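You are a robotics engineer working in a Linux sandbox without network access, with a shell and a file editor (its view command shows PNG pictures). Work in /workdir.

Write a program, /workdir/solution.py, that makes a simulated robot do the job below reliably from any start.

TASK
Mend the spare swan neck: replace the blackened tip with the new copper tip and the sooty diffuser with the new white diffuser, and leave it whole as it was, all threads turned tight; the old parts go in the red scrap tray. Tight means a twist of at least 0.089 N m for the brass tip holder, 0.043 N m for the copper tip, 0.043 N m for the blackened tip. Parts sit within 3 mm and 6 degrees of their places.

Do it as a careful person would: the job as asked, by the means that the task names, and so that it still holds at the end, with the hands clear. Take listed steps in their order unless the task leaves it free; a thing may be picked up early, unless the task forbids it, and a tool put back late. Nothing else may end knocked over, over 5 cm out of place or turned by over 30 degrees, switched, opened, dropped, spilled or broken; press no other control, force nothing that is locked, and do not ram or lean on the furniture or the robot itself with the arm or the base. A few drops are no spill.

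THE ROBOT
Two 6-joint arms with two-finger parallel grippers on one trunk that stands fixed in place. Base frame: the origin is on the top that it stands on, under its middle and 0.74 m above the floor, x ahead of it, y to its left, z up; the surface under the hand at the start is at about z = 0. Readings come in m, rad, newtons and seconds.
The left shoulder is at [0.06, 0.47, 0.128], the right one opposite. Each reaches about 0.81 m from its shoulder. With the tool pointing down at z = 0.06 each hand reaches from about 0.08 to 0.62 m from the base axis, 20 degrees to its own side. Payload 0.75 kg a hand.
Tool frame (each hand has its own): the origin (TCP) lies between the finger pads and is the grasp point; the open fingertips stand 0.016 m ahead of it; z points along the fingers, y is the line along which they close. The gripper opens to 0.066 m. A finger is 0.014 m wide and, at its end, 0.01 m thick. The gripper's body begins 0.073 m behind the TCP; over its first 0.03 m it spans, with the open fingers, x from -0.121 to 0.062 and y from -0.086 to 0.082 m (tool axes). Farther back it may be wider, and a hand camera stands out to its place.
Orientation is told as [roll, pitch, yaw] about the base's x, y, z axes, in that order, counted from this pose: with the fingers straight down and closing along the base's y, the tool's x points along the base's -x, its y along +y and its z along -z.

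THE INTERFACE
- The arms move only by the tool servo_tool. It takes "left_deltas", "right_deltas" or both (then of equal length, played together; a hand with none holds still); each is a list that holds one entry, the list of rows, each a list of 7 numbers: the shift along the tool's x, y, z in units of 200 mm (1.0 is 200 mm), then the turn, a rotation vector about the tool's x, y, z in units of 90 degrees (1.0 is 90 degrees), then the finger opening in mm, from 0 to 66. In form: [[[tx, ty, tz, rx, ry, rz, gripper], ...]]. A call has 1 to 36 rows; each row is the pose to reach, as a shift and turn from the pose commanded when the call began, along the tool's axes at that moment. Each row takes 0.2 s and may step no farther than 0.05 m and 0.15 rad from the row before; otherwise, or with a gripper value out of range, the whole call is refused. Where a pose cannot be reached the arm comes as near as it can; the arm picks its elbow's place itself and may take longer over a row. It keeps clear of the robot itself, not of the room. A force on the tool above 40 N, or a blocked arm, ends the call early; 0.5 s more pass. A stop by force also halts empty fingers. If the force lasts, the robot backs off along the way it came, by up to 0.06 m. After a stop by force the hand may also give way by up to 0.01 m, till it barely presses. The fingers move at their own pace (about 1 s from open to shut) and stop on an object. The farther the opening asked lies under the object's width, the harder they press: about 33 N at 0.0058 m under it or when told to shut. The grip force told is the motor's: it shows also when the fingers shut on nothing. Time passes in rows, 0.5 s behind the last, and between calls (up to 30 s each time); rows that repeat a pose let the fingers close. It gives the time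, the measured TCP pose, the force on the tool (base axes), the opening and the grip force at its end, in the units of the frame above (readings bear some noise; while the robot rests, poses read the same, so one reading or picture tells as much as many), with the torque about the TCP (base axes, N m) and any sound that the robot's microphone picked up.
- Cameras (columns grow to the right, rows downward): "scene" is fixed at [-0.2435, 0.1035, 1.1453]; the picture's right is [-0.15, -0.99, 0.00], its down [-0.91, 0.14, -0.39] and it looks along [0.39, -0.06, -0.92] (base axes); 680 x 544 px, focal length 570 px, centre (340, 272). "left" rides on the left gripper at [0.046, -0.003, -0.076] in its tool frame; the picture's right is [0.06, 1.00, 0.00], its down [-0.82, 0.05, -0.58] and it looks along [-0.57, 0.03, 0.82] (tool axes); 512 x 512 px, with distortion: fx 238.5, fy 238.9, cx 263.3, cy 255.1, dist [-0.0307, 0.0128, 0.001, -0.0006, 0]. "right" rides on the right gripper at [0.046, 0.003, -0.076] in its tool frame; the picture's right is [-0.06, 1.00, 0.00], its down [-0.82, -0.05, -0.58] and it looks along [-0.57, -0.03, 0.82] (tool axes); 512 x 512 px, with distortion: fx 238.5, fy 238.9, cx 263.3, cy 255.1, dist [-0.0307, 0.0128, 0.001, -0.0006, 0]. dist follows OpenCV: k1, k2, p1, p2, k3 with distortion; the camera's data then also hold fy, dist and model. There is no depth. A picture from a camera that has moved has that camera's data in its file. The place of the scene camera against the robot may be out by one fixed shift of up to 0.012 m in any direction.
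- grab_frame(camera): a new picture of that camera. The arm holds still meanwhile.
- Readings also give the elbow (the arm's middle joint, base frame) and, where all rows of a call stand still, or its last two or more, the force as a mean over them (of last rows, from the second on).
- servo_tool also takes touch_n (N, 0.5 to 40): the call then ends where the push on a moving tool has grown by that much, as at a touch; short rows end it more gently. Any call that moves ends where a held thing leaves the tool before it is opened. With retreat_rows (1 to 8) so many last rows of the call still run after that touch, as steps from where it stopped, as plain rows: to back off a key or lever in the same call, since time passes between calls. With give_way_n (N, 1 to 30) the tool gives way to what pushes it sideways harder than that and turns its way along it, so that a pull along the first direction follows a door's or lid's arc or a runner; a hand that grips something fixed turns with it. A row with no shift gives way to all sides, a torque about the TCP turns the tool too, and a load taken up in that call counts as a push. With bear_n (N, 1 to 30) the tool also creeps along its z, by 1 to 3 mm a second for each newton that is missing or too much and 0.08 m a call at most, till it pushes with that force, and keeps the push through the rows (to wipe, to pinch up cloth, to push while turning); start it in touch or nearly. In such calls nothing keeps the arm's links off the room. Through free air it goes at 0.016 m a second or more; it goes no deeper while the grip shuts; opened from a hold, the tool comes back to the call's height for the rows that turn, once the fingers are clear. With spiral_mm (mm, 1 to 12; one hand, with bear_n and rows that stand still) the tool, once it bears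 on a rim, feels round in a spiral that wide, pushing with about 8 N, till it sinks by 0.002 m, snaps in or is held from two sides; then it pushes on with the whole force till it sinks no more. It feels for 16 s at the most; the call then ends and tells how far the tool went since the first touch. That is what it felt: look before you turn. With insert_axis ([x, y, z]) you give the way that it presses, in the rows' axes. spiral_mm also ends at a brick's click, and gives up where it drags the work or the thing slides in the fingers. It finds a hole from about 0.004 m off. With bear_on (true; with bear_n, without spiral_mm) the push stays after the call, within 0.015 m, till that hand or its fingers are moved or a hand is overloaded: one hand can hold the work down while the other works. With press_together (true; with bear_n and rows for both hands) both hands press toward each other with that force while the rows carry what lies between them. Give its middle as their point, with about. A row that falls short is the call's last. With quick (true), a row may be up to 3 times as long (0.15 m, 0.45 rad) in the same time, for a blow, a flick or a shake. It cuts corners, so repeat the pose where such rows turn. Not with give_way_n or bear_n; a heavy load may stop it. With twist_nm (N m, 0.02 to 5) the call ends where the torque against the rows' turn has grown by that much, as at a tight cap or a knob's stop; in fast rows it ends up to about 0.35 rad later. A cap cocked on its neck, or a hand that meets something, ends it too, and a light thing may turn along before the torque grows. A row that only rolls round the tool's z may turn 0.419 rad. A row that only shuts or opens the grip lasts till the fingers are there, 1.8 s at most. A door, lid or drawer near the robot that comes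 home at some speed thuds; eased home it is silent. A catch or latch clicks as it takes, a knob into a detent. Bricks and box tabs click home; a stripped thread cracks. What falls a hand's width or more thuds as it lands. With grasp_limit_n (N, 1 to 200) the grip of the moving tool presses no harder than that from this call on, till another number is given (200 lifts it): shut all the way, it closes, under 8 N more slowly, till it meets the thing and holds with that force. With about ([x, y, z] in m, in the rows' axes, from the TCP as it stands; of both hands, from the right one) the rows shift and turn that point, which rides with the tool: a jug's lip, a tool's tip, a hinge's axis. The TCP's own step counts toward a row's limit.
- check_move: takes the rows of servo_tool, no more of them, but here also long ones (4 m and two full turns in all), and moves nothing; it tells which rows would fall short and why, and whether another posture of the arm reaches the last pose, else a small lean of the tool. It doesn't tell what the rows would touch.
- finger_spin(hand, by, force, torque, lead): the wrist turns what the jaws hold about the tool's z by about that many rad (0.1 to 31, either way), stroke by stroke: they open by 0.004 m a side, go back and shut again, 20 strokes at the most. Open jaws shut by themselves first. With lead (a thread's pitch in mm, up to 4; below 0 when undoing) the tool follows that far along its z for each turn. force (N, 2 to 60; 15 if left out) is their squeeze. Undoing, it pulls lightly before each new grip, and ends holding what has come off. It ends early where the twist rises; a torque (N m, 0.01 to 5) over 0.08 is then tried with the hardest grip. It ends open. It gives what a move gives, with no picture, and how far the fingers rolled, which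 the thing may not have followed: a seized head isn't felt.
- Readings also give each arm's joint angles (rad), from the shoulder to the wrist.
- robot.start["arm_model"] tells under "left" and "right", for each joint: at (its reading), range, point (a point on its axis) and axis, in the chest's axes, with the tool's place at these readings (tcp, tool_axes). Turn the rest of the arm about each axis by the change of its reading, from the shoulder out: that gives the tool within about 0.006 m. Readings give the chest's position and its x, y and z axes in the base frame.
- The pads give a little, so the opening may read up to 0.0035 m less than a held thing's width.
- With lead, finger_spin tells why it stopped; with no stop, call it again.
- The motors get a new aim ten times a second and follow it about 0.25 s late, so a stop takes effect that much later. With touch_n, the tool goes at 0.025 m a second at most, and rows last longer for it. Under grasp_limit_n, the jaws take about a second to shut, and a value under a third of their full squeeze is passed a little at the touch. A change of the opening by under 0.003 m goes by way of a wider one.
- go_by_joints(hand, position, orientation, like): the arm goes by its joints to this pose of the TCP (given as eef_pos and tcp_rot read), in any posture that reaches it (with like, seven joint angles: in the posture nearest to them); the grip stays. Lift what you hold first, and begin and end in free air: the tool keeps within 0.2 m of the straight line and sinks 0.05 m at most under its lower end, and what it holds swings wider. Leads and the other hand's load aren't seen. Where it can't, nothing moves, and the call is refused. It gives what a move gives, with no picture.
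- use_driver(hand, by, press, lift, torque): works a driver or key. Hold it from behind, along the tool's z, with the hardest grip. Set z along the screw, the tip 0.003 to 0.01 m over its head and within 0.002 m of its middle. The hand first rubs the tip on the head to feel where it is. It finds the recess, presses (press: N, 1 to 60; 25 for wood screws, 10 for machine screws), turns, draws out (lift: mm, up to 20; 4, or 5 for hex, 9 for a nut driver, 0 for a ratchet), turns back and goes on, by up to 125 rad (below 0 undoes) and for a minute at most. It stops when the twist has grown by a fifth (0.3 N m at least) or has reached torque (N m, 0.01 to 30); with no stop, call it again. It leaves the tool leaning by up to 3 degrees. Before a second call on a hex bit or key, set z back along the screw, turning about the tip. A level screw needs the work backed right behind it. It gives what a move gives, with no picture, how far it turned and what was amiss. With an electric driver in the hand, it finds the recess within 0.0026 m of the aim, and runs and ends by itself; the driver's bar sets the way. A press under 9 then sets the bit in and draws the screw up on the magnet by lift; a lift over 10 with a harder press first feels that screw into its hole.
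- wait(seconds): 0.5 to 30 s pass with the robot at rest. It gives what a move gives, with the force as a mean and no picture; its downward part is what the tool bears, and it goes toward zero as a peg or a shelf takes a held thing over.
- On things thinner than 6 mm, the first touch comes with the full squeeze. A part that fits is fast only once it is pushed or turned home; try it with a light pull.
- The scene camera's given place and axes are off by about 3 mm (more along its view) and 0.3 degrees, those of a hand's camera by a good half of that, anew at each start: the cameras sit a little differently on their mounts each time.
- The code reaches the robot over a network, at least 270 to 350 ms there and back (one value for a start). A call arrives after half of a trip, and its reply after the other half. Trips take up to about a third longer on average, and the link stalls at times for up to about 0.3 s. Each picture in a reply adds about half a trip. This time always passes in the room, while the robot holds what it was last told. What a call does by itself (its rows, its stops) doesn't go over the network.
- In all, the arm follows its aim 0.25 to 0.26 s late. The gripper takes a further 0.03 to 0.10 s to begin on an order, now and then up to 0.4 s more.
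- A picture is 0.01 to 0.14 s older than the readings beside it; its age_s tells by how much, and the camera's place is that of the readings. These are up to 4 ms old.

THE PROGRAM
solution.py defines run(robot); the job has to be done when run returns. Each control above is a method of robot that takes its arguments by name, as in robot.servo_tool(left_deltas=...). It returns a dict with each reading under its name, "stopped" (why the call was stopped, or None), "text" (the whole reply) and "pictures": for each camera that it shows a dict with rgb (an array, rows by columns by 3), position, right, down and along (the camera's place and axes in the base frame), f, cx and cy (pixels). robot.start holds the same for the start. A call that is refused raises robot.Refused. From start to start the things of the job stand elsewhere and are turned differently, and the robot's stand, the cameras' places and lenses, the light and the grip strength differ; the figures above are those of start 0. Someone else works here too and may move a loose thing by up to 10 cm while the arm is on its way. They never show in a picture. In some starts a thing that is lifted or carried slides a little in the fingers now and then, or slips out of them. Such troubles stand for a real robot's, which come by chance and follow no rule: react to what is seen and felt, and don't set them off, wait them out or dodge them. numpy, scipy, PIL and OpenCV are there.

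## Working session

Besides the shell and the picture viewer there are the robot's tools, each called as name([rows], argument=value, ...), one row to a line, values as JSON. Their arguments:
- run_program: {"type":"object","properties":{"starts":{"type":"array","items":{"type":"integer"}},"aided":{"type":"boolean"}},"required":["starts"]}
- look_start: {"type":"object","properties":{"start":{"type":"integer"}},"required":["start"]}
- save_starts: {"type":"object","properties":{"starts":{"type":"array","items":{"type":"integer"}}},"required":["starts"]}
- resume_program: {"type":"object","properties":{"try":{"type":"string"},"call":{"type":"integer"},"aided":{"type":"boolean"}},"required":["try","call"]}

Start 0 reads:
clock: 0.0
left_eef_pos: [0.3008, 0.4697, 0.3456]
left_tcp_rot: [0.002, 0.007, 0.0]
left_ft_force: [0.9, 0.4, 0.4]
left_wrist_torque: [0.02, 0.03, 0.01]
left_width: 0.0659
left_grip_force: 0.1
left_joint angles: [0.002, -0.312, 0.0, 1.494, -0.002, 1.967, 0.002]
left_elbow: [0.0246, 0.4695, 0.4288]
right_eef_pos: [0.317, -0.4209, 0.3487]
right_tcp_rot: [-0.003, 0.009, -0.002]
right_ft_force: [-0.5, -0.2, -0.1]
right_wrist_torque: [0.03, -0.01, 0.01]
right_width: 0.0661
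right_grip_force: 0.0
right_joint angles: [0.19, -0.239, 0.0, 1.417, -0.002, 1.974, 0.19]
right_elbow: [0.0475, -0.471, 0.4324]
chest position: [-0.0001, 0.0001, 0.1281]
chest axes: [[1.0, -0.0004, 0.0], [0.0004, 1.0, 0.0], [0.0, 0.0, 1.0]]
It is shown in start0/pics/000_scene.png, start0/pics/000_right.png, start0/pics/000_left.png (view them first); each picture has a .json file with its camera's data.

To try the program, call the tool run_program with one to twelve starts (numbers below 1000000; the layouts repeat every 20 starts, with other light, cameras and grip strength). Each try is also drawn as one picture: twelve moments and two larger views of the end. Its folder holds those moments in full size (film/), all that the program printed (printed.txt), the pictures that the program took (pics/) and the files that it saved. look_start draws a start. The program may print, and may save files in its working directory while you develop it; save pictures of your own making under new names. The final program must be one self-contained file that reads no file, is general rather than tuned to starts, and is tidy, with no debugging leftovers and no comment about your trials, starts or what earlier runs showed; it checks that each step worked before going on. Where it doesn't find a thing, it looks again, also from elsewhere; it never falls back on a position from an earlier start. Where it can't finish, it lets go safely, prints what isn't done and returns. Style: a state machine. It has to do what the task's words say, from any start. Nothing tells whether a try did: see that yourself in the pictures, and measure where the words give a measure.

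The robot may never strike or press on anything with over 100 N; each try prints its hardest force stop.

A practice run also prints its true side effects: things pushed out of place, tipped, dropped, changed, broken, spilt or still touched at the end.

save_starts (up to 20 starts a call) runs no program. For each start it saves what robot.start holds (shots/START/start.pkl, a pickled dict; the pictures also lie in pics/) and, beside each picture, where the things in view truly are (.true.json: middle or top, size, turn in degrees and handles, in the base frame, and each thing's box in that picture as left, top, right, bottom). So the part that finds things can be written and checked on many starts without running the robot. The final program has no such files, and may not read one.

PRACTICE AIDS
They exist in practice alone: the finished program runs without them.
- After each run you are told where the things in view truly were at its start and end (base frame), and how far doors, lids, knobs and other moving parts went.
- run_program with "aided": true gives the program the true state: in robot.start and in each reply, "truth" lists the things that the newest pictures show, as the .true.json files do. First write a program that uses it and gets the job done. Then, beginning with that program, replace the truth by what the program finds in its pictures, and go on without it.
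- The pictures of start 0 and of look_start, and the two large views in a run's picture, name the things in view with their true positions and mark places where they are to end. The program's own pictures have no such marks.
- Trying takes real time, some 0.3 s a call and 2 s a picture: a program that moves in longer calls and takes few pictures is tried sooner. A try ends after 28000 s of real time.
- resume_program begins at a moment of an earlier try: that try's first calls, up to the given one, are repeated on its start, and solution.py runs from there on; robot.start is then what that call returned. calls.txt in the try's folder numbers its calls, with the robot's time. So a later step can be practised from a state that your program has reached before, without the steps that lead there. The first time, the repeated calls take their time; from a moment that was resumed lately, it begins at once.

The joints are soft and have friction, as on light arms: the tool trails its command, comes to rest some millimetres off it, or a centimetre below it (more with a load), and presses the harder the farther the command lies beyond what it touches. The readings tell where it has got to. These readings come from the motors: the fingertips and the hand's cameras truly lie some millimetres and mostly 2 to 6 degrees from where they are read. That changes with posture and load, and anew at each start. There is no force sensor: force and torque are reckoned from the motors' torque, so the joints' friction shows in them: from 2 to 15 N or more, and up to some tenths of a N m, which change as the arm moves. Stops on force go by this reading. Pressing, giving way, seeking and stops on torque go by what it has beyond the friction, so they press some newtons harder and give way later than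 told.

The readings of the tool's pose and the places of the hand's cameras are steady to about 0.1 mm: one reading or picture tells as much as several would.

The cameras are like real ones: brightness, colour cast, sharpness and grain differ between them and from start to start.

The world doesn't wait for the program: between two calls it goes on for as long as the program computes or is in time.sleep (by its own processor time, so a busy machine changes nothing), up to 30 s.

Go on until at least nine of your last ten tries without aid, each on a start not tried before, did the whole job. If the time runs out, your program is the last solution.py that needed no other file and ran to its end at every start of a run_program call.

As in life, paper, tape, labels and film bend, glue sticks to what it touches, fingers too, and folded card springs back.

```bash
cd /workdir; ls -laR . | head -50; cat start0/pics/*.json; nproc; free -g; python3 -V
```

```text
.:
total 16
drwxr-xr-x  4 agent agent 4096 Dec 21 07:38 .
drwxr-xr-x 22 root  root  4096 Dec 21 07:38 ..
drwxr-xr-x  2 agent agent 4096 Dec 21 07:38 pics
drwxr-xr-x  3 agent agent 4096 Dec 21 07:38 start0

./pics:
total 8
drwxr-xr-x 2 agent agent 4096 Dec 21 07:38 .
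drwxr-xr-x 4 agent agent 4096 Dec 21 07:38 ..

./start0:
total 12
drwxr-xr-x 3 agent agent 4096 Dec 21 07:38 .
drwxr-xr-x 4 agent agent 4096 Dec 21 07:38 ..
drwxr-xr-x 2 agent agent 4096 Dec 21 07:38 pics

./start0/pics:
total 992
drwxr-xr-x 2 agent agent   4096 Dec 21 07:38 .
drwxr-xr-x 3 agent agent   4096 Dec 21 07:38 ..
-rw-r--r-- 1 agent agent    275 Jan  1  1970 000_left.json
-rw-r--r-- 1 agent agent 262396 Jan  1  1970 000_left.png
-rw-r--r-- 1 agent agent    279 Jan  1  1970 000_right.json
-rw-r--r-- 1 agent agent 285502 Jan  1  1970 000_right.png
-rw-r--r-- 1 agent agent    199 Jan  1  1970 000_scene.json
-rw-r--r-- 1 agent agent 440877 Jan  1  1970 000_scene.png
{"position": [0.2546, 0.4663, 0.4239], "right": [-0.0607, 0.9982, 0.002], "down": [0.8203, 0.0487, 0.5699], "along": [0.5687, 0.0363, -0.8217], "f": 238.5, "cx": 263.3, "cy": 255.1, "fy": 238.9, "dist": [-0.0307, 0.0128, 0.001, -0.0006, 0], "model": "radial", "age_s": 0.037}{"position": [0.2704, -0.4168, 0.4253], "right": [0.0617, 0.9981, -0.0038], "down": [0.8208, -0.0486, 0.5691], "along": [0.5678, -0.0382, -0.8223], "f": 238.5, "cx": 263.3, "cy": 255.1, "fy": 238.9, "dist": [-0.0307, 0.0128, 0.001, -0.0006, 0], "model": "radial", "age_s": 0.036}{"position": [-0.2435, 0.1035, 1.1453], "right": [-0.1499, -0.9887, 0.0], "down": [-0.9089, 0.1378, -0.3936], "along": [0.3892, -0.059, -0.9193], "f": 570.0, "cx": 340.0, "cy": 272.0, "age_s": 0.048}2
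               total        used        free      shared  buff/cache   available
Mem:               3           0           3           0           0           3
Swap:              0           0           0
Python 3.13.15
```

View /workdir/start0/pics/000_scene.png

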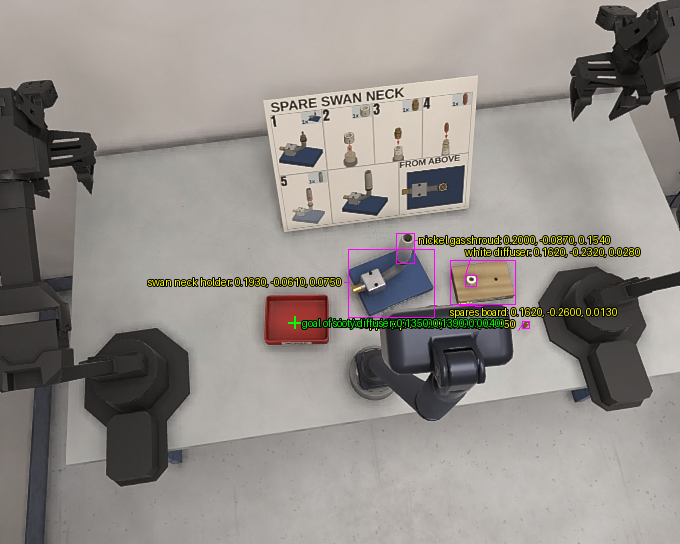

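View /workdir/start0/pics/000_right.png

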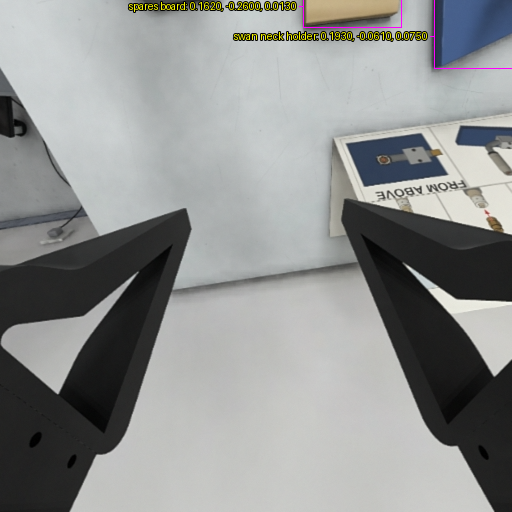

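View /workdir/start0/pics/000_left.png

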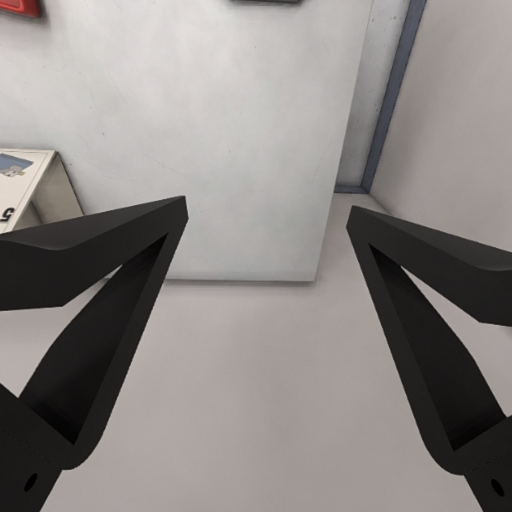

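save_starts(starts=[0,1,2,3,4,5,6,7,8,9,10,11,12,13,14,15,16,17,18,19])

```text
shots/0: start.pkl, pics/000_scene.true.json, pics/000_right.true.json, pics/000_left.true.json
shots/1: start.pkl, pics/000_scene.true.json, pics/000_right.true.json, pics/000_left.true.json
shots/2: start.pkl, pics/000_scene.true.json, pics/000_right.true.json, pics/000_left.true.json
shots/3: start.pkl, pics/000_scene.true.json, pics/000_right.true.json, pics/000_left.true.json
shots/4: start.pkl, pics/000_scene.true.json, pics/000_right.true.json, pics/000_left.true.json
shots/5: start.pkl, pics/000_scene.true.json, pics/000_right.true.json, pics/000_left.true.json
shots/6: start.pkl, pics/000_scene.true.json, pics/000_right.true.json, pics/000_left.true.json
shots/7: start.pkl, pics/000_scene.true.json, pics/000_right.true.json, pics/000_left.true.json
shots/8: start.pkl, pics/000_scene.true.json, pics/000_right.true.json, pics/000_left.true.json
shots/9: start.pkl, pics/000_scene.true.json, pics/000_right.true.json, pics/000_left.true.json
shots/10: start.pkl, pics/000_scene.true.json, pics/000_right.true.json, pics/000_left.true.json
shots/11: start.pkl, pics/000_scene.true.json, pics/000_right.true.json, pics/000_left.true.json
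shots/12: start.pkl, pics/000_scene.true.json, pics/000_right.true.json, pics/000_left.true.json
shots/13: start.pkl, pics/000_scene.true.json, pics/000_right.true.json, pics/000_left.true.json
shots/14: start.pkl, pics/000_scene.true.json, pics/000_right.true.json, pics/000_left.true.json
shots/15: start.pkl, pics/000_scene.true.json, pics/000_right.true.json, pics/000_left.true.json
shots/16: start.pkl, pics/000_scene.true.json, pics/000_right.true.json, pics/000_left.true.json
shots/17: start.pkl, pics/000_scene.true.json, pics/000_right.true.json, pics/000_left.true.json
shots/18: start.pkl, pics/000_scene.true.json, pics/000_right.true.json, pics/000_left.true.json
shots/19: start.pkl, pics/000_scene.true.json, pics/000_right.true.json, pics/000_left.true.json
```

```bash
cd /workdir; ls -R shots/0; cat shots/0/pics/000_scene.true.json; echo; python3 -c "
import pickle,numpy as np
s=pickle.load(open('shots/0/start.pkl','rb'))
for k,v in s.items():
    if k=='pictures':
        for c,p in v.items(): print(c,{a:(b.shape if a=='rgb' else b) for a,b in p.items()})
    else: print(k,':',v)
"; pip list 2>/dev/null
```

```text
shots/0:
pics
start.pkl

shots/0/pics:
000_left.json
000_left.png
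000_left.true.json
000_right.json
000_right.png
000_right.true.json
000_scene.json
000_scene.png
000_scene.true.json
{"time_s": 0.0, "things": [{"name": "swan neck holder", "centre": [0.193, -0.061, 0.075], "size": [0.163, 0.11, 0.15], "yaw": -75.0, "tilt": 0, "foot_top_z": [0.0, 0.15], "box": [348, 249, 434, 317]}, {"name": "white diffuser", "centre": [0.162, -0.232, 0.028], "size": [0.02, 0.02, 0.016], "yaw": -92.0, "tilt": 0, "foot_top_z": [0.02, 0.036], "box": [465, 275, 476, 286]}, {"name": "copper tip", "centre": [0.055, -0.324, 0.015], "size": [0.01, 0.01, 0.03], "yaw": 25.0, "tilt": 0, "foot_top_z": [0.0, 0.03], "box": [522, 321, 529, 328]}, {"name": "nickel gas shroud", "centre": [0.2, -0.087, 0.154], "size": [0.028, 0.028, 0.084], "yaw": -75.0, "tilt": 0, "foot_top_z": [0.112, 0.196], "box": [396, 233, 414, 263]}, {"name": "red scrap tray", "top": [0.135, 0.139, 0.004], "size": [0.12, 0.09], "yaw": -98.0}, {"name": "spares board", "centre": [0.162, -0.26, 0.013], "size": [0.12, 0.08, 0.026], "yaw": -92.0, "tilt": 0, "foot_top_z": [0.0, 0.026], "box": [450, 260, 515, 304]}]}
stopped : None
text : clock: 0.0
left_eef_pos: [0.3008, 0.4697, 0.3456]
left_tcp_rot: [0.002, 0.007, 0.0]
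left_ft_force: [0.9, 0.4, 0.4]
left_wrist_torque: [0.02, 0.03, 0.01]
left_width: 0.0659
left_grip_force: 0.1
left_joint angles: [0.002, -0.312, 0.0, 1.494, -0.002, 1.967, 0.002]
left_elbow: [0.0246, 0.4695, 0.4288]
right_eef_pos: [0.317, -0.4209, 0.3487]
right_tcp_rot: [-0.003, 0.009, -0.002]
right_ft_force: [-0.5, -0.2, -0.1]
right_wrist_torque: [0.03, -0.01, 0.01]
right_width: 0.0661
right_grip_force: 0.0
right_joint angles: [0.19, -0.239, 0.0, 1.417, -0.002, 1.974, 0.19]
right_elbow: [0.0475, -0.471, 0.4324]
chest position: [-0.0001, 0.0001, 0.1281]
chest axes: [[1.0, -0.0004, 0.0], [0.0004, 1.0, 0.0], [0.0, 0.0, 1.0]]
clock : 0.0
left_eef_pos : [0.3008, 0.4697, 0.3456]
left_tcp_rot : [0.002, 0.007, 0.0]
left_ft_force : [0.9, 0.4, 0.4]
left_wrist_torque : [0.02, 0.03, 0.01]
left_width : 0.0659
left_grip_force : 0.1
left_joint angles : [0.002, -0.312, 0.0, 1.494, -0.002, 1.967, 0.002]
left_elbow : [0.0246, 0.4695, 0.4288]
right_eef_pos : [0.317, -0.4209, 0.3487]
right_tcp_rot : [-0.003, 0.009, -0.002]
right_ft_force : [-0.5, -0.2, -0.1]
right_wrist_torque : [0.03, -0.01, 0.01]
right_width : 0.0661
right_grip_force : 0.0
right_joint angles : [0.19, -0.239, 0.0, 1.417, -0.002, 1.974, 0.19]
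right_elbow : [0.0475, -0.471, 0.4324]
chest position : [-0.0001, 0.0001, 0.1281]
chest axes : [[1.0, -0.0004, 0.0], [0.0004, 1.0, 0.0], [0.0, 0.0, 1.0]]
scene {'position': array([-0.2435,  0.1035,  1.1453]), 'right': array([-0.1499, -0.9887,  0.    ]), 'down': array([-0.9089,  0.1378, -0.3936]), 'along': array([ 0.3892, -0.059 , -0.9193]), 'f': 570.0, 'cx': 340.0, 'cy': 272.0, 'age_s': 0.048, 'rgb': (544, 680, 3)}
right {'position': array([ 0.2704, -0.4168,  0.4253]), 'right': array([ 0.0617,  0.9981, -0.0038]), 'down': array([ 0.8208, -0.0486,  0.5691]), 'along': array([ 0.5678, -0.0382, -0.8223]), 'f': 238.5, 'cx': 263.3, 'cy': 255.1, 'fy': 238.9, 'dist': array([-0.0307,  0.0128,  0.001 , -0.0006,  0.    ]), 'model': 'radial', 'age_s': 0.036, 'rgb': (512, 512, 3)}
left {'position': array([0.2546, 0.4663, 0.4239]), 'right': array([-0.0607,  0.9982,  0.002 ]), 'down': array([0.8203, 0.0487, 0.5699]), 'along': array([ 0.5687,  0.0363, -0.8217]), 'f': 238.5, 'cx': 263.3, 'cy': 255.1, 'fy': 238.9, 'dist': array([-0.0307,  0.0128,  0.001 , -0.0006,  0.    ]), 'model': 'radial', 'age_s': 0.037, 'rgb': (512, 512, 3)}
arm_model : {'left': {'at': [0.00262, -0.31224, 0.0, 1.49453, -0.00192, 1.96699, 0.00209], 'range': [[-3.05433, 3.05433], [-1.81514, 1.22173], [0.0, 0.0], [0.03491, 3.10669], [-3.05433, 3.05433], [-1.8326, 2.19911], [-3.05433, 3.05433]], 'point': [[0.06, 0.47, -0.048], [0.06, 0.47, 0.0], [0.06, 0.47, 0.0], [0.0245, 0.4701, 0.3038], [0.2096, 0.4696, 0.3796], [0.3021, 0.4694, 0.4175], [0.3013, 0.4696, 0.3128]], 'axis': [[0.0, 0.0, -1.0], [0.0026, 1.0, 0.0], [0.0, 0.0, 0.0], [0.0026, 1.0, 0.0], [-0.9254, 0.0024, -0.379], [0.0018, 1.0, 0.0018], [0.0075, -0.0018, 1.0]], 'slides': [False, False, False, False, False, False, False], 'tcp': [0.3007, 0.4697, 0.2178], 'tool_axes':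 [[-1.0, -0.0011, 0.0067], [-0.0011, 1.0, 0.0018], [-0.0067, 0.0018, -1.0]]}, 'right': {'at': [0.19042, -0.23946, 0.0, 1.41703, -0.00157, 1.97327, 0.19076], 'range': [[-3.05433, 3.05433], [-1.81514, 1.22173], [0.0, 0.0], [0.03491, 3.10669], [-3.05433, 3.05433], [-1.8326, 2.19911], [-3.05433, 3.05433]], 'point': [[0.06, -0.47, -0.048], [0.06, -0.47, 0.0], [0.06, -0.47, 0.0], [0.0469, -0.4725, 0.3056], [0.2284, -0.4375, 0.3822], [0.3191, -0.4201, 0.4205], [0.3181, -0.4204, 0.3158]], 'axis': [[0.0, 0.0, 1.0], [-0.1893, 0.9819, 0.0], [0.0, 0.0, 0.0], [-0.1893, 0.9819, 0.0], [0.907, 0.1748, 0.3831], [-0.1887, 0.982, -0.0014], [-0.0089, -0.0032, -1.0]], 'slides': [False, False, False, False, False, False, False], 'tcp': [0.3173, -0.4207, 0.2208], 'tool_axes': [[-1.0, 0.0018, 0.0081], [0.0018, 1.0, -0.0032], [-0.0081, -0.0032, -1.0]]}}
```

```bash
cd /workdir; python3 -c "
import json,pickle
for i in range(20):
    t=json.load(open(f'shots/{i}/pics/000_scene.true.json'))
    s=pickle.load(open(f'shots/{i}/start.pkl','rb'))
    print(i, s['scene']['position'], s['left_eef_pos'], s['right_eef_pos'], s['arm_model']['left']['point'][1], s['chest position'])
    for th in t['things']:
        print('   ',th['name'],th.get('centre',th.get('top')),th['size'],th['yaw'],th.get('tilt'),th.get('foot_top_z'))
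"; python3 -m pip list 2>/dev/null; python3 -c "import cv2,scipy,numpy;print(cv2.__version__,scipy.__version__,numpy.__version__)"; which gcc g++ cc
```

```text
4.12.0 1.16.1 2.3.5Traceback (most recent call last):
  File "<string>", line 6, in <module>
    print(i, s['scene']['position'], s['left_eef_pos'], s['right_eef_pos'], s['arm_model']['left']['point'][1], s['chest position'])
             ~^^^^^^^^^
KeyError: 'scene'
which: no gcc in (/usr/local/sbin:/usr/local/bin:/usr/sbin:/usr/bin:/sbin:/bin)
which: no g++ in (/usr/local/sbin:/usr/local/bin:/usr/sbin:/usr/bin:/sbin:/bin)
which: no cc in (/usr/local/sbin:/usr/local/bin:/usr/sbin:/usr/bin:/sbin:/bin)
```

```bash
cd /workdir; mkdir -p v; python3 -c "
from PIL import Image
import pickle
ims=[Image.fromarray(pickle.load(open(f'shots/{i}/start.pkl','rb'))['scene']['rgb']) for i in range(20)]
for k in range(4):
    W=Image.new('RGB',(680*3,544*2))
    for j,im in enumerate(ims[k*6:k*6+6]): W.paste(im,(j%3*680,j//3*544))
    W.save(f'v/m{k}.png')
ims[0].crop((250,60,550,360)).resize((1200,1200),Image.LANCZOS).save('v/c.png')
"
```

```text
Traceback (most recent call last):
  File "<string>", line 4, in <module>
    ims=[Image.fromarray(pickle.load(open(f'shots/{i}/start.pkl','rb'))['scene']['rgb']) for i in range(20)]
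                         ~~~~~~~~~~~~~~~~~~~~~~~~~~~~~~~~~~~~~~~~~~~~~~^^^^^^^^^
KeyError: 'scene'
```

View /workdir/v/c.png

```text
The path /workdir/v/c.png does not exist. Please provide a valid path.
```

View /workdir/v/m0.png

```text
The path /workdir/v/m0.png does not exist. Please provide a valid path.
```

```bash
cd /workdir; python3 -c "
import json,pickle
for i in range(20):
    t=json.load(open(f'shots/{i}/pics/000_scene.true.json'))
    s=pickle.load(open(f'shots/{i}/start.pkl','rb'))
    print(i, s['pictures']['scene']['position'], s['left_eef_pos'], s['right_eef_pos'], s['arm_model']['left']['point'][1], s['chest position'])
    for th in t['things']:
        print('   ',th['name'],th.get('centre',th.get('top')),th['size'],th['yaw'],th.get('tilt'),th.get('foot_top_z'))
"; python3 -c "
from PIL import Image
import pickle
ims=[Image.fromarray(pickle.load(open(f'shots/{i}/start.pkl','rb'))['pictures']['scene']['rgb']) for i in range(20)]
for k in range(4):
    W=Image.new('RGB',(680*3,544*2))
    for j,im in enumerate(ims[k*6:k*6+6]): W.paste(im,(j%3*680,j//3*544))
    W.save(f'v/m{k}.png')
ims[0].crop((250,60,550,360)).resize((1200,1200),Image.LANCZOS).save('v/c.png')
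"
```

```text
0 [-0.2435  0.1035  1.1453] [0.3008, 0.4697, 0.3456] [0.317, -0.4209, 0.3487] [0.06, 0.47, 0.0] [-0.0001, 0.0001, 0.1281]
    swan neck holder [0.193, -0.061, 0.075] [0.163, 0.11, 0.15] -75.0 0 [0.0, 0.15]
    white diffuser [0.162, -0.232, 0.028] [0.02, 0.02, 0.016] -92.0 0 [0.02, 0.036]
    copper tip [0.055, -0.324, 0.015] [0.01, 0.01, 0.03] 25.0 0 [0.0, 0.03]
    nickel gas shroud [0.2, -0.087, 0.154] [0.028, 0.028, 0.084] -75.0 0 [0.112, 0.196]
    red scrap tray [0.135, 0.139, 0.004] [0.12, 0.09] -98.0 None None
    spares board [0.162, -0.26, 0.013] [0.12, 0.08, 0.026] -92.0 0 [0.0, 0.026]
1 [-0.0904  0.3232  1.1151] [0.3003, 0.4698, 0.3454] [0.2974, -0.4355, 0.3494] [0.06, 0.47, 0.0] [0.0, 0.0002, 0.1279]
    swan neck holder [0.153, -0.068, 0.075] [0.163, 0.11, 0.15] -55.0 0 [0.0, 0.15]
    white diffuser [0.149, -0.249, 0.028] [0.02, 0.02, 0.016] -88.0 0 [0.02, 0.036]
    copper tip [0.062, -0.344, 0.015] [0.01, 0.01, 0.03] -33.0 0 [0.0, 0.03]
    nickel gas shroud [0.168, -0.09, 0.154] [0.028, 0.028, 0.084] -55.0 0 [0.112, 0.196]
    blackened tip [0.168, -0.09, 0.179] [0.01, 0.01, 0.03] -55.0 0 [0.164, 0.194]
    red scrap tray [0.163, 0.141, 0.004] [0.12, 0.09] -93.0 None None
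    spares board [0.15, -0.277, 0.013] [0.12, 0.08, 0.026] -88.0 0 [0.0, 0.026]
2 [-0.072   0.2895  1.1212] [0.3011, 0.47, 0.3456] [0.3154, -0.3861, 0.3492] [0.06, 0.47, 0.0] [-0.0, 0.0002, 0.1281]
    swan neck holder [0.197, -0.062, 0.075] [0.163, 0.11, 0.15] -143.0 0 [0.0, 0.15]
    white diffuser [0.168, -0.227, 0.028] [0.02, 0.02, 0.016] -92.0 0 [0.02, 0.036]
    copper tip [0.087, -0.198, 0.015] [0.01, 0.01, 0.03] -148.0 0 [0.0, 0.03]
    nickel gas shroud [0.176, -0.078, 0.154] [0.028, 0.028, 0.084] -143.0 0 [0.112, 0.196]
    blackened tip [0.176, -0.078, 0.179] [0.01, 0.01, 0.03] -143.0 0 [0.164, 0.194]
    red scrap tray [0.137, 0.149, 0.004] [0.12, 0.09] -69.0 None None
    spares board [0.167, -0.255, 0.013] [0.12, 0.08, 0.026] -92.0 0 [0.0, 0.026]
    neck leaflet [0.449, -0.071, 0.133] [0.42, 0.193, 0.265] -101.0 0 [0.0, 0.265]
3 [-0.2091  0.0206  1.1062] [0.3006, 0.47, 0.326] [0.2678, -0.3221, 0.3715] [0.06, 0.47, 0.0] [-0.0, 0.0001, 0.1279]
    swan neck holder [0.18, -0.064, 0.075] [0.163, 0.11, 0.15] -144.0 0 [0.0, 0.15]
    white diffuser [0.109, -0.234, 0.028] [0.02, 0.02, 0.016] -106.0 0 [0.02, 0.036]
    copper tip [0.13, -0.366, 0.015] [0.01, 0.01, 0.03] -117.0 0 [0.0, 0.03]
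    nickel gas shroud [0.159, -0.079, 0.154] [0.028, 0.028, 0.084] -144.0 0 [0.112, 0.196]
    blackened tip [0.159, -0.079, 0.179] [0.01, 0.01, 0.03] -144.0 0 [0.164, 0.194]
    red scrap tray [0.157, 0.155, 0.004] [0.12, 0.09] -104.0 None None
    spares board [0.101, -0.261, 0.013] [0.12, 0.08, 0.026] -106.0 0 [0.0, 0.026]
    neck leaflet [0.447, -0.086, 0.133] [0.42, 0.193, 0.265] -91.0 0 [0.0, 0.265]
4 [-0.2888  0.0144  1.0932] [0.3007, 0.4699, 0.346] [0.2891, -0.3036, 0.3489] [0.06, 0.47, 0.0] [0.0001, 0.0001, 0.1278]
    swan neck holder [0.226, -0.046, 0.075] [0.163, 0.11, 0.15] -75.0 0 [0.0, 0.15]
    white diffuser [0.145, -0.201, 0.028] [0.02, 0.02, 0.016] -109.0 0 [0.02, 0.036]
    copper tip [0.038, -0.262, 0.015] [0.01, 0.01, 0.03] -25.0 0 [0.0, 0.03]
    nickel gas shroud [0.233, -0.072, 0.154] [0.028, 0.028, 0.084] -75.0 0 [0.112, 0.196]
    blackened tip [0.233, -0.072, 0.179] [0.01, 0.01, 0.03] -75.0 0 [0.164, 0.194]
    red scrap tray [0.126, 0.138, 0.004] [0.12, 0.09] -86.0 None None
    neck leaflet [0.45, -0.092, 0.133] [0.42, 0.193, 0.265] -86.0 0 [0.0, 0.265]
    spares board [0.135, -0.227, 0.013] [0.12, 0.08, 0.026] -109.0 0 [0.0, 0.026]
5 [-0.1587 -0.449   0.8707] [0.3005, 0.4703, 0.3445] [0.2749, -0.2233, 0.3486] [0.06, 0.47, 0.0] [-0.0002, -0.0001, 0.128]
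    swan neck holder [0.22, -0.056, 0.075] [0.163, 0.11, 0.15] -85.0 0 [0.0, 0.15]
    white diffuser [0.143, -0.214, 0.028] [0.02, 0.02, 0.016] -107.0 0 [0.02, 0.036]
    copper tip [0.127, -0.135, 0.015] [0.01, 0.01, 0.03] 86.0 0 [0.0, 0.03]
    nickel gas shroud [0.222, -0.082, 0.154] [0.028, 0.028, 0.084] -85.0 0 [0.112, 0.196]
    blackened tip [0.222, -0.082, 0.179] [0.01, 0.01, 0.03] -85.0 0 [0.164, 0.194]
    red scrap tray [0.153, 0.133, 0.004] [0.12, 0.09] -71.0 None None
    neck leaflet [0.422, -0.091, 0.133] [0.42, 0.193, 0.265] -97.0 0 [0.0, 0.265]
    spares board [0.134, -0.241, 0.013] [0.12, 0.08, 0.026] -107.0 0 [0.0, 0.026]
6 [-0.1046 -0.2192  1.1182] [0.3008, 0.47, 0.3463] [0.3238, -0.4235, 0.3489] [0.06, 0.47, 0.0] [0.0, -0.0, 0.128]
    swan neck holder [0.181, -0.037, 0.075] [0.163, 0.11, 0.15] -45.0 0 [0.0, 0.15]
    white diffuser [0.141, -0.251, 0.028] [0.02, 0.02, 0.016] -107.0 0 [0.02, 0.036]
    copper tip [0.222, -0.339, 0.015] [0.01, 0.01, 0.03] -68.0 0 [0.0, 0.03]
    nickel gas shroud [0.2, -0.055, 0.154] [0.028, 0.028, 0.084] -45.0 0 [0.112, 0.196]
    blackened tip [0.2, -0.055, 0.179] [0.01, 0.01, 0.03] -45.0 0 [0.164, 0.194]
    red scrap tray [0.167, 0.16, 0.004] [0.12, 0.09] -86.0 None None
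    spares board [0.133, -0.278, 0.013] [0.12, 0.08, 0.026] -107.0 0 [0.0, 0.026]
7 [-0.0707  0.2664  1.0843] [0.3004, 0.4695, 0.3461] [0.2859, -0.3061, 0.3489] [0.06, 0.47, 0.0] [-0.0001, 0.0, 0.1281]
    swan neck holder [0.183, -0.07, 0.075] [0.163, 0.11, 0.15] -78.0 0 [0.0, 0.15]
    white diffuser [0.129, -0.233, 0.028] [0.02, 0.02, 0.016] -83.0 0 [0.02, 0.036]
    copper tip [0.205, -0.198, 0.015] [0.01, 0.01, 0.03] 97.0 0 [0.0, 0.03]
    nickel gas shroud [0.189, -0.096, 0.154] [0.028, 0.028, 0.084] -78.0 0 [0.112, 0.196]
    blackened tip [0.189, -0.096, 0.179] [0.01, 0.01, 0.03] -78.0 0 [0.164, 0.194]
    red scrap tray [0.148, 0.121, 0.004] [0.12, 0.09] -83.0 None None
    spares board [0.132, -0.261, 0.013] [0.12, 0.08, 0.026] -83.0 0 [0.0, 0.026]
    neck leaflet [0.42, -0.067, 0.133] [0.42, 0.193, 0.265] -103.0 0 [0.0, 0.265]
8 [-0.0716 -0.5269  0.9629] [0.301, 0.47, 0.3457] [0.2595, -0.3286, 0.3489] [0.06, 0.47, 0.0] [-0.0001, -0.0001, 0.128]
    swan neck holder [0.188, -0.036, 0.075] [0.163, 0.11, 0.15] -65.0 0 [0.0, 0.15]
    white diffuser [0.158, -0.193, 0.028] [0.02, 0.02, 0.016] -94.0 0 [0.02, 0.036]
    copper tip [0.052, -0.332, 0.015] [0.01, 0.01, 0.03] 20.0 0 [0.0, 0.03]
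    nickel gas shroud [0.199, -0.06, 0.154] [0.028, 0.028, 0.084] -65.0 0 [0.112, 0.196]
    red scrap tray [0.13, 0.143, 0.004] [0.12, 0.09] -92.0 None None
    spares board [0.156, -0.221, 0.013] [0.12, 0.08, 0.026] -94.0 0 [0.0, 0.026]
    neck leaflet [0.454, -0.046, 0.133] [0.42, 0.193, 0.265] -85.0 0 [0.0, 0.265]
9 [-0.1583 -0.1146  1.0883] [0.3006, 0.4702, 0.3262] [0.2946, -0.2969, 0.3721] [0.06, 0.47, 0.0] [-0.0, -0.0002, 0.1281]
    swan neck holder [0.174, -0.059, 0.075] [0.163, 0.11, 0.15] -112.0 0 [0.0, 0.15]
    white diffuser [0.167, -0.218, 0.028] [0.02, 0.02, 0.016] -91.0 0 [0.02, 0.036]
    nickel gas shroud [0.164, -0.084, 0.154] [0.028, 0.028, 0.084] -112.0 0 [0.112, 0.196]
    red scrap tray [0.112, 0.154, 0.004] [0.12, 0.09] -112.0 None None
    spares board [0.166, -0.246, 0.013] [0.12, 0.08, 0.026] -91.0 0 [0.0, 0.026]
    neck leaflet [0.448, -0.074, 0.133] [0.42, 0.193, 0.265] -81.0 0 [0.0, 0.265]
10 [-0.0937  0.0712  1.1172] [0.3009, 0.4697, 0.346] [0.2983, -0.294, 0.3484] [0.06, 0.47, 0.0] [0.0, 0.0001, 0.128]
    swan neck holder [0.209, -0.039, 0.075] [0.163, 0.11, 0.15] -86.0 0 [0.0, 0.15]
    white diffuser [0.112, -0.216, 0.028] [0.02, 0.02, 0.016] -86.0 0 [0.02, 0.036]
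    nickel gas shroud [0.211, -0.066, 0.154] [0.028, 0.028, 0.084] -86.0 0 [0.112, 0.196]
    red scrap tray [0.105, 0.138, 0.004] [0.12, 0.09] -103.0 None None
    neck leaflet [0.433, -0.071, 0.133] [0.42, 0.193, 0.265] -97.0 0 [0.0, 0.265]
    spares board [0.114, -0.244, 0.013] [0.12, 0.08, 0.026] -86.0 0 [0.0, 0.026]
11 [-0.1015  0.0556  1.1082] [0.3008, 0.4697, 0.3455] [0.2888, -0.2046, 0.3492] [0.06, 0.47, 0.0] [0.0001, 0.0002, 0.1282]
    swan neck holder [0.259, -0.042, 0.075] [0.163, 0.11, 0.15] -88.0 0 [0.0, 0.15]
    white diffuser [0.183, -0.225, 0.028] [0.02, 0.02, 0.016] -121.0 0 [0.02, 0.036]
    copper tip [0.123, -0.095, 0.015] [0.01, 0.01, 0.03] 23.0 0 [0.0, 0.03]
    nickel gas shroud [0.26, -0.069, 0.154] [0.028, 0.028, 0.084] -88.0 0 [0.112, 0.196]
    blackened tip [0.26, -0.069, 0.179] [0.01, 0.01, 0.03] -88.0 0 [0.164, 0.194]
    red scrap tray [0.163, 0.144, 0.004] [0.12, 0.09] -90.0 None None
    neck leaflet [0.446, -0.051, 0.133] [0.42, 0.193, 0.265] -86.0 0 [0.0, 0.265]
    spares board [0.169, -0.249, 0.013] [0.12, 0.08, 0.026] -121.0 0 [0.0, 0.026]
12 [-0.1102  0.1888  1.0961] [0.3008, 0.4697, 0.3466] [0.2878, -0.3043, 0.349] [0.06, 0.47, 0.0] [0.0001, 0.0001, 0.128]
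    swan neck holder [0.24, -0.063, 0.075] [0.163, 0.11, 0.15] -109.0 0 [0.0, 0.15]
    white diffuser [0.127, -0.223, 0.028] [0.02, 0.02, 0.016] -86.0 0 [0.02, 0.036]
    copper tip [0.114, -0.117, 0.015] [0.01, 0.01, 0.03] -30.0 0 [0.0, 0.03]
    nickel gas shroud [0.231, -0.088, 0.154] [0.028, 0.028, 0.084] -109.0 0 [0.112, 0.196]
    blackened tip [0.231, -0.088, 0.179] [0.01, 0.01, 0.03] -109.0 0 [0.164, 0.194]
    red scrap tray [0.107, 0.136, 0.004] [0.12, 0.09] -91.0 None None
    spares board [0.128, -0.251, 0.013] [0.12, 0.08, 0.026] -86.0 0 [0.0, 0.026]
    neck leaflet [0.458, -0.093, 0.133] [0.42, 0.193, 0.265] -93.0 0 [0.0, 0.265]
13 [-0.454  -0.7802  0.9187] [0.3009, 0.4697, 0.3258] [0.2822, -0.31, 0.3496] [0.06, 0.47, 0.0] [0.0, -0.0, 0.128]
    swan neck holder [0.216, -0.061, 0.075] [0.163, 0.11, 0.15] -39.0 0 [0.0, 0.15]
    white diffuser [0.106, -0.212, 0.028] [0.02, 0.02, 0.016] -88.0 0 [0.02, 0.036]
    copper tip [0.203, -0.233, 0.015] [0.01, 0.01, 0.03] -65.0 0 [0.0, 0.03]
    nickel gas shroud [0.237, -0.077, 0.154] [0.028, 0.028, 0.084] -39.0 0 [0.112, 0.196]
    blackened tip [0.237, -0.077, 0.179] [0.01, 0.01, 0.03] -39.0 0 [0.164, 0.194]
    red scrap tray [0.109, 0.137, 0.004] [0.12, 0.09] -80.0 None None
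    spares board [0.107, -0.24, 0.013] [0.12, 0.08, 0.026] -88.0 0 [0.0, 0.026]
    neck leaflet [0.483, -0.058, 0.133] [0.42, 0.193, 0.265] -87.0 0 [0.0, 0.265]
14 [-0.4354  0.0528  1.4306] [0.3005, 0.4701, 0.3263] [0.2613, -0.3265, 0.3755] [0.06, 0.47, 0.0] [-0.0, 0.0001, 0.128]
    swan neck holder [0.158, -0.079, 0.075] [0.163, 0.11, 0.15] -65.0 0 [0.0, 0.15]
    white diffuser [0.101, -0.259, 0.028] [0.02, 0.02, 0.016] -68.0 0 [0.02, 0.036]
    copper tip [0.021, -0.265, 0.015] [0.01, 0.01, 0.03] -54.0 0 [0.0, 0.03]
    nickel gas shroud [0.169, -0.104, 0.154] [0.028, 0.028, 0.084] -65.0 0 [0.112, 0.196]
    red scrap tray [0.119, 0.102, 0.004] [0.12, 0.09] -94.0 None None
    spares board [0.112, -0.284, 0.013] [0.12, 0.08, 0.026] -68.0 0 [0.0, 0.026]
    neck leaflet [0.398, -0.083, 0.133] [0.42, 0.193, 0.265] -93.0 0 [0.0, 0.265]
15 [-0.232   0.545   0.9588] [0.3012, 0.4697, 0.346] [0.246, -0.3383, 0.3497] [0.06, 0.47, 0.0] [-0.0, 0.0001, 0.1281]
    swan neck holder [0.186, -0.061, 0.075] [0.163, 0.11, 0.15] -33.0 0 [0.0, 0.15]
    white diffuser [0.141, -0.213, 0.028] [0.02, 0.02, 0.016] -82.0 0 [0.02, 0.036]
    copper tip [0.085, -0.346, 0.015] [0.01, 0.01, 0.03] 11.0 0 [0.0, 0.03]
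    nickel gas shroud [0.208, -0.076, 0.154] [0.028, 0.028, 0.084] -33.0 0 [0.112, 0.196]
    red scrap tray [0.169, 0.146, 0.004] [0.12, 0.09] -97.0 None None
    spares board [0.145, -0.24, 0.013] [0.12, 0.08, 0.026] -82.0 0 [0.0, 0.026]
    neck leaflet [0.421, -0.053, 0.133] [0.42, 0.193, 0.265] -91.0 0 [0.0, 0.265]
16 [-0.1606 -0.4335  0.9869] [0.3006, 0.4701, 0.3459] [0.2793, -0.3899, 0.3498] [0.06, 0.47, 0.0] [-0.0, -0.0, 0.128]
    swan neck holder [0.192, -0.062, 0.075] [0.163, 0.11, 0.15] -99.0 0 [0.0, 0.15]
    white diffuser [0.121, -0.214, 0.028] [0.02, 0.02, 0.016] -108.0 0 [0.02, 0.036]
    copper tip [0.156, -0.348, 0.015] [0.01, 0.01, 0.03] -123.0 0 [0.0, 0.03]
    nickel gas shroud [0.188, -0.088, 0.154] [0.028, 0.028, 0.084] -99.0 0 [0.112, 0.196]
    red scrap tray [0.146, 0.14, 0.004] [0.12, 0.09] -101.0 None None
    spares board [0.112, -0.241, 0.013] [0.12, 0.08, 0.026] -108.0 0 [0.0, 0.026]
17 [-0.0714 -0.2099  1.0571] [0.3005, 0.4698, 0.346] [0.2794, -0.3117, 0.3493] [0.06, 0.47, 0.0] [0.0001, -0.0, 0.128]
    swan neck holder [0.203, -0.057, 0.075] [0.163, 0.11, 0.15] -40.0 0 [0.0, 0.15]
    white diffuser [0.104, -0.238, 0.028] [0.02, 0.02, 0.016] -89.0 0 [0.02, 0.036]
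    copper tip [0.207, -0.204, 0.015] [0.01, 0.01, 0.03] 79.0 0 [0.0, 0.03]
    nickel gas shroud [0.223, -0.074, 0.154] [0.028, 0.028, 0.084] -40.0 0 [0.112, 0.196]
    blackened tip [0.223, -0.074, 0.179] [0.01, 0.01, 0.03] -40.0 0 [0.164, 0.194]
    red scrap tray [0.168, 0.143, 0.004] [0.12, 0.09] -87.0 None None
    spares board [0.105, -0.266, 0.013] [0.12, 0.08, 0.026] -89.0 0 [0.0, 0.026]
    neck leaflet [0.449, -0.04, 0.133] [0.42, 0.193, 0.265] -81.0 0 [0.0, 0.265]
18 [-0.1059  0.1194  1.125 ] [0.3009, 0.4696, 0.347] [0.2666, -0.3227, 0.3494] [0.06, 0.47, 0.0] [-0.0001, 0.0001, 0.1281]
    swan neck holder [0.205, -0.035, 0.075] [0.163, 0.11, 0.15] -63.0 0 [0.0, 0.15]
    white diffuser [0.158, -0.252, 0.028] [0.02, 0.02, 0.016] -61.0 0 [0.02, 0.036]
    copper tip [0.061, -0.223, 0.015] [0.01, 0.01, 0.03] -167.0 0 [0.0, 0.03]
    nickel gas shroud [0.217, -0.058, 0.154] [0.028, 0.028, 0.084] -63.0 0 [0.112, 0.196]
    red scrap tray [0.166, 0.154, 0.004] [0.12, 0.09] -91.0 None None
    spares board [0.171, -0.277, 0.013] [0.12, 0.08, 0.026] -61.0 0 [0.0, 0.026]
    neck leaflet [0.462, -0.069, 0.133] [0.42, 0.193, 0.265] -90.0 0 [0.0, 0.265]
19 [-0.0507  0.1988  1.1312] [0.3011, 0.4697, 0.3443] [0.2723, -0.3625, 0.3494] [0.06, 0.47, 0.0] [-0.0001, -0.0001, 0.1279]
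    swan neck holder [0.192, -0.068, 0.075] [0.163, 0.11, 0.15] -113.0 0 [0.0, 0.15]
    white diffuser [0.091, -0.254, 0.028] [0.02, 0.02, 0.016] -69.0 0 [0.02, 0.036]
    copper tip [0.071, -0.324, 0.029] [0.01, 0.01, 0.03] -24.0 6 [0.013, 0.044]
    nickel gas shroud [0.181, -0.093, 0.154] [0.028, 0.028, 0.084] -113.0 0 [0.112, 0.196]
    blackened tip [0.181, -0.093, 0.179] [0.01, 0.01, 0.03] -113.0 0 [0.164, 0.194]
    red scrap tray [0.165, 0.156, 0.004] [0.12, 0.09] -118.0 None None
    spares board [0.101, -0.28, 0.013] [0.12, 0.08, 0.026] -69.0 0 [0.0, 0.026]
    neck leaflet [0.463, -0.086, 0.133] [0.42, 0.193, 0.265] -100.0 0 [0.0, 0.265]
```

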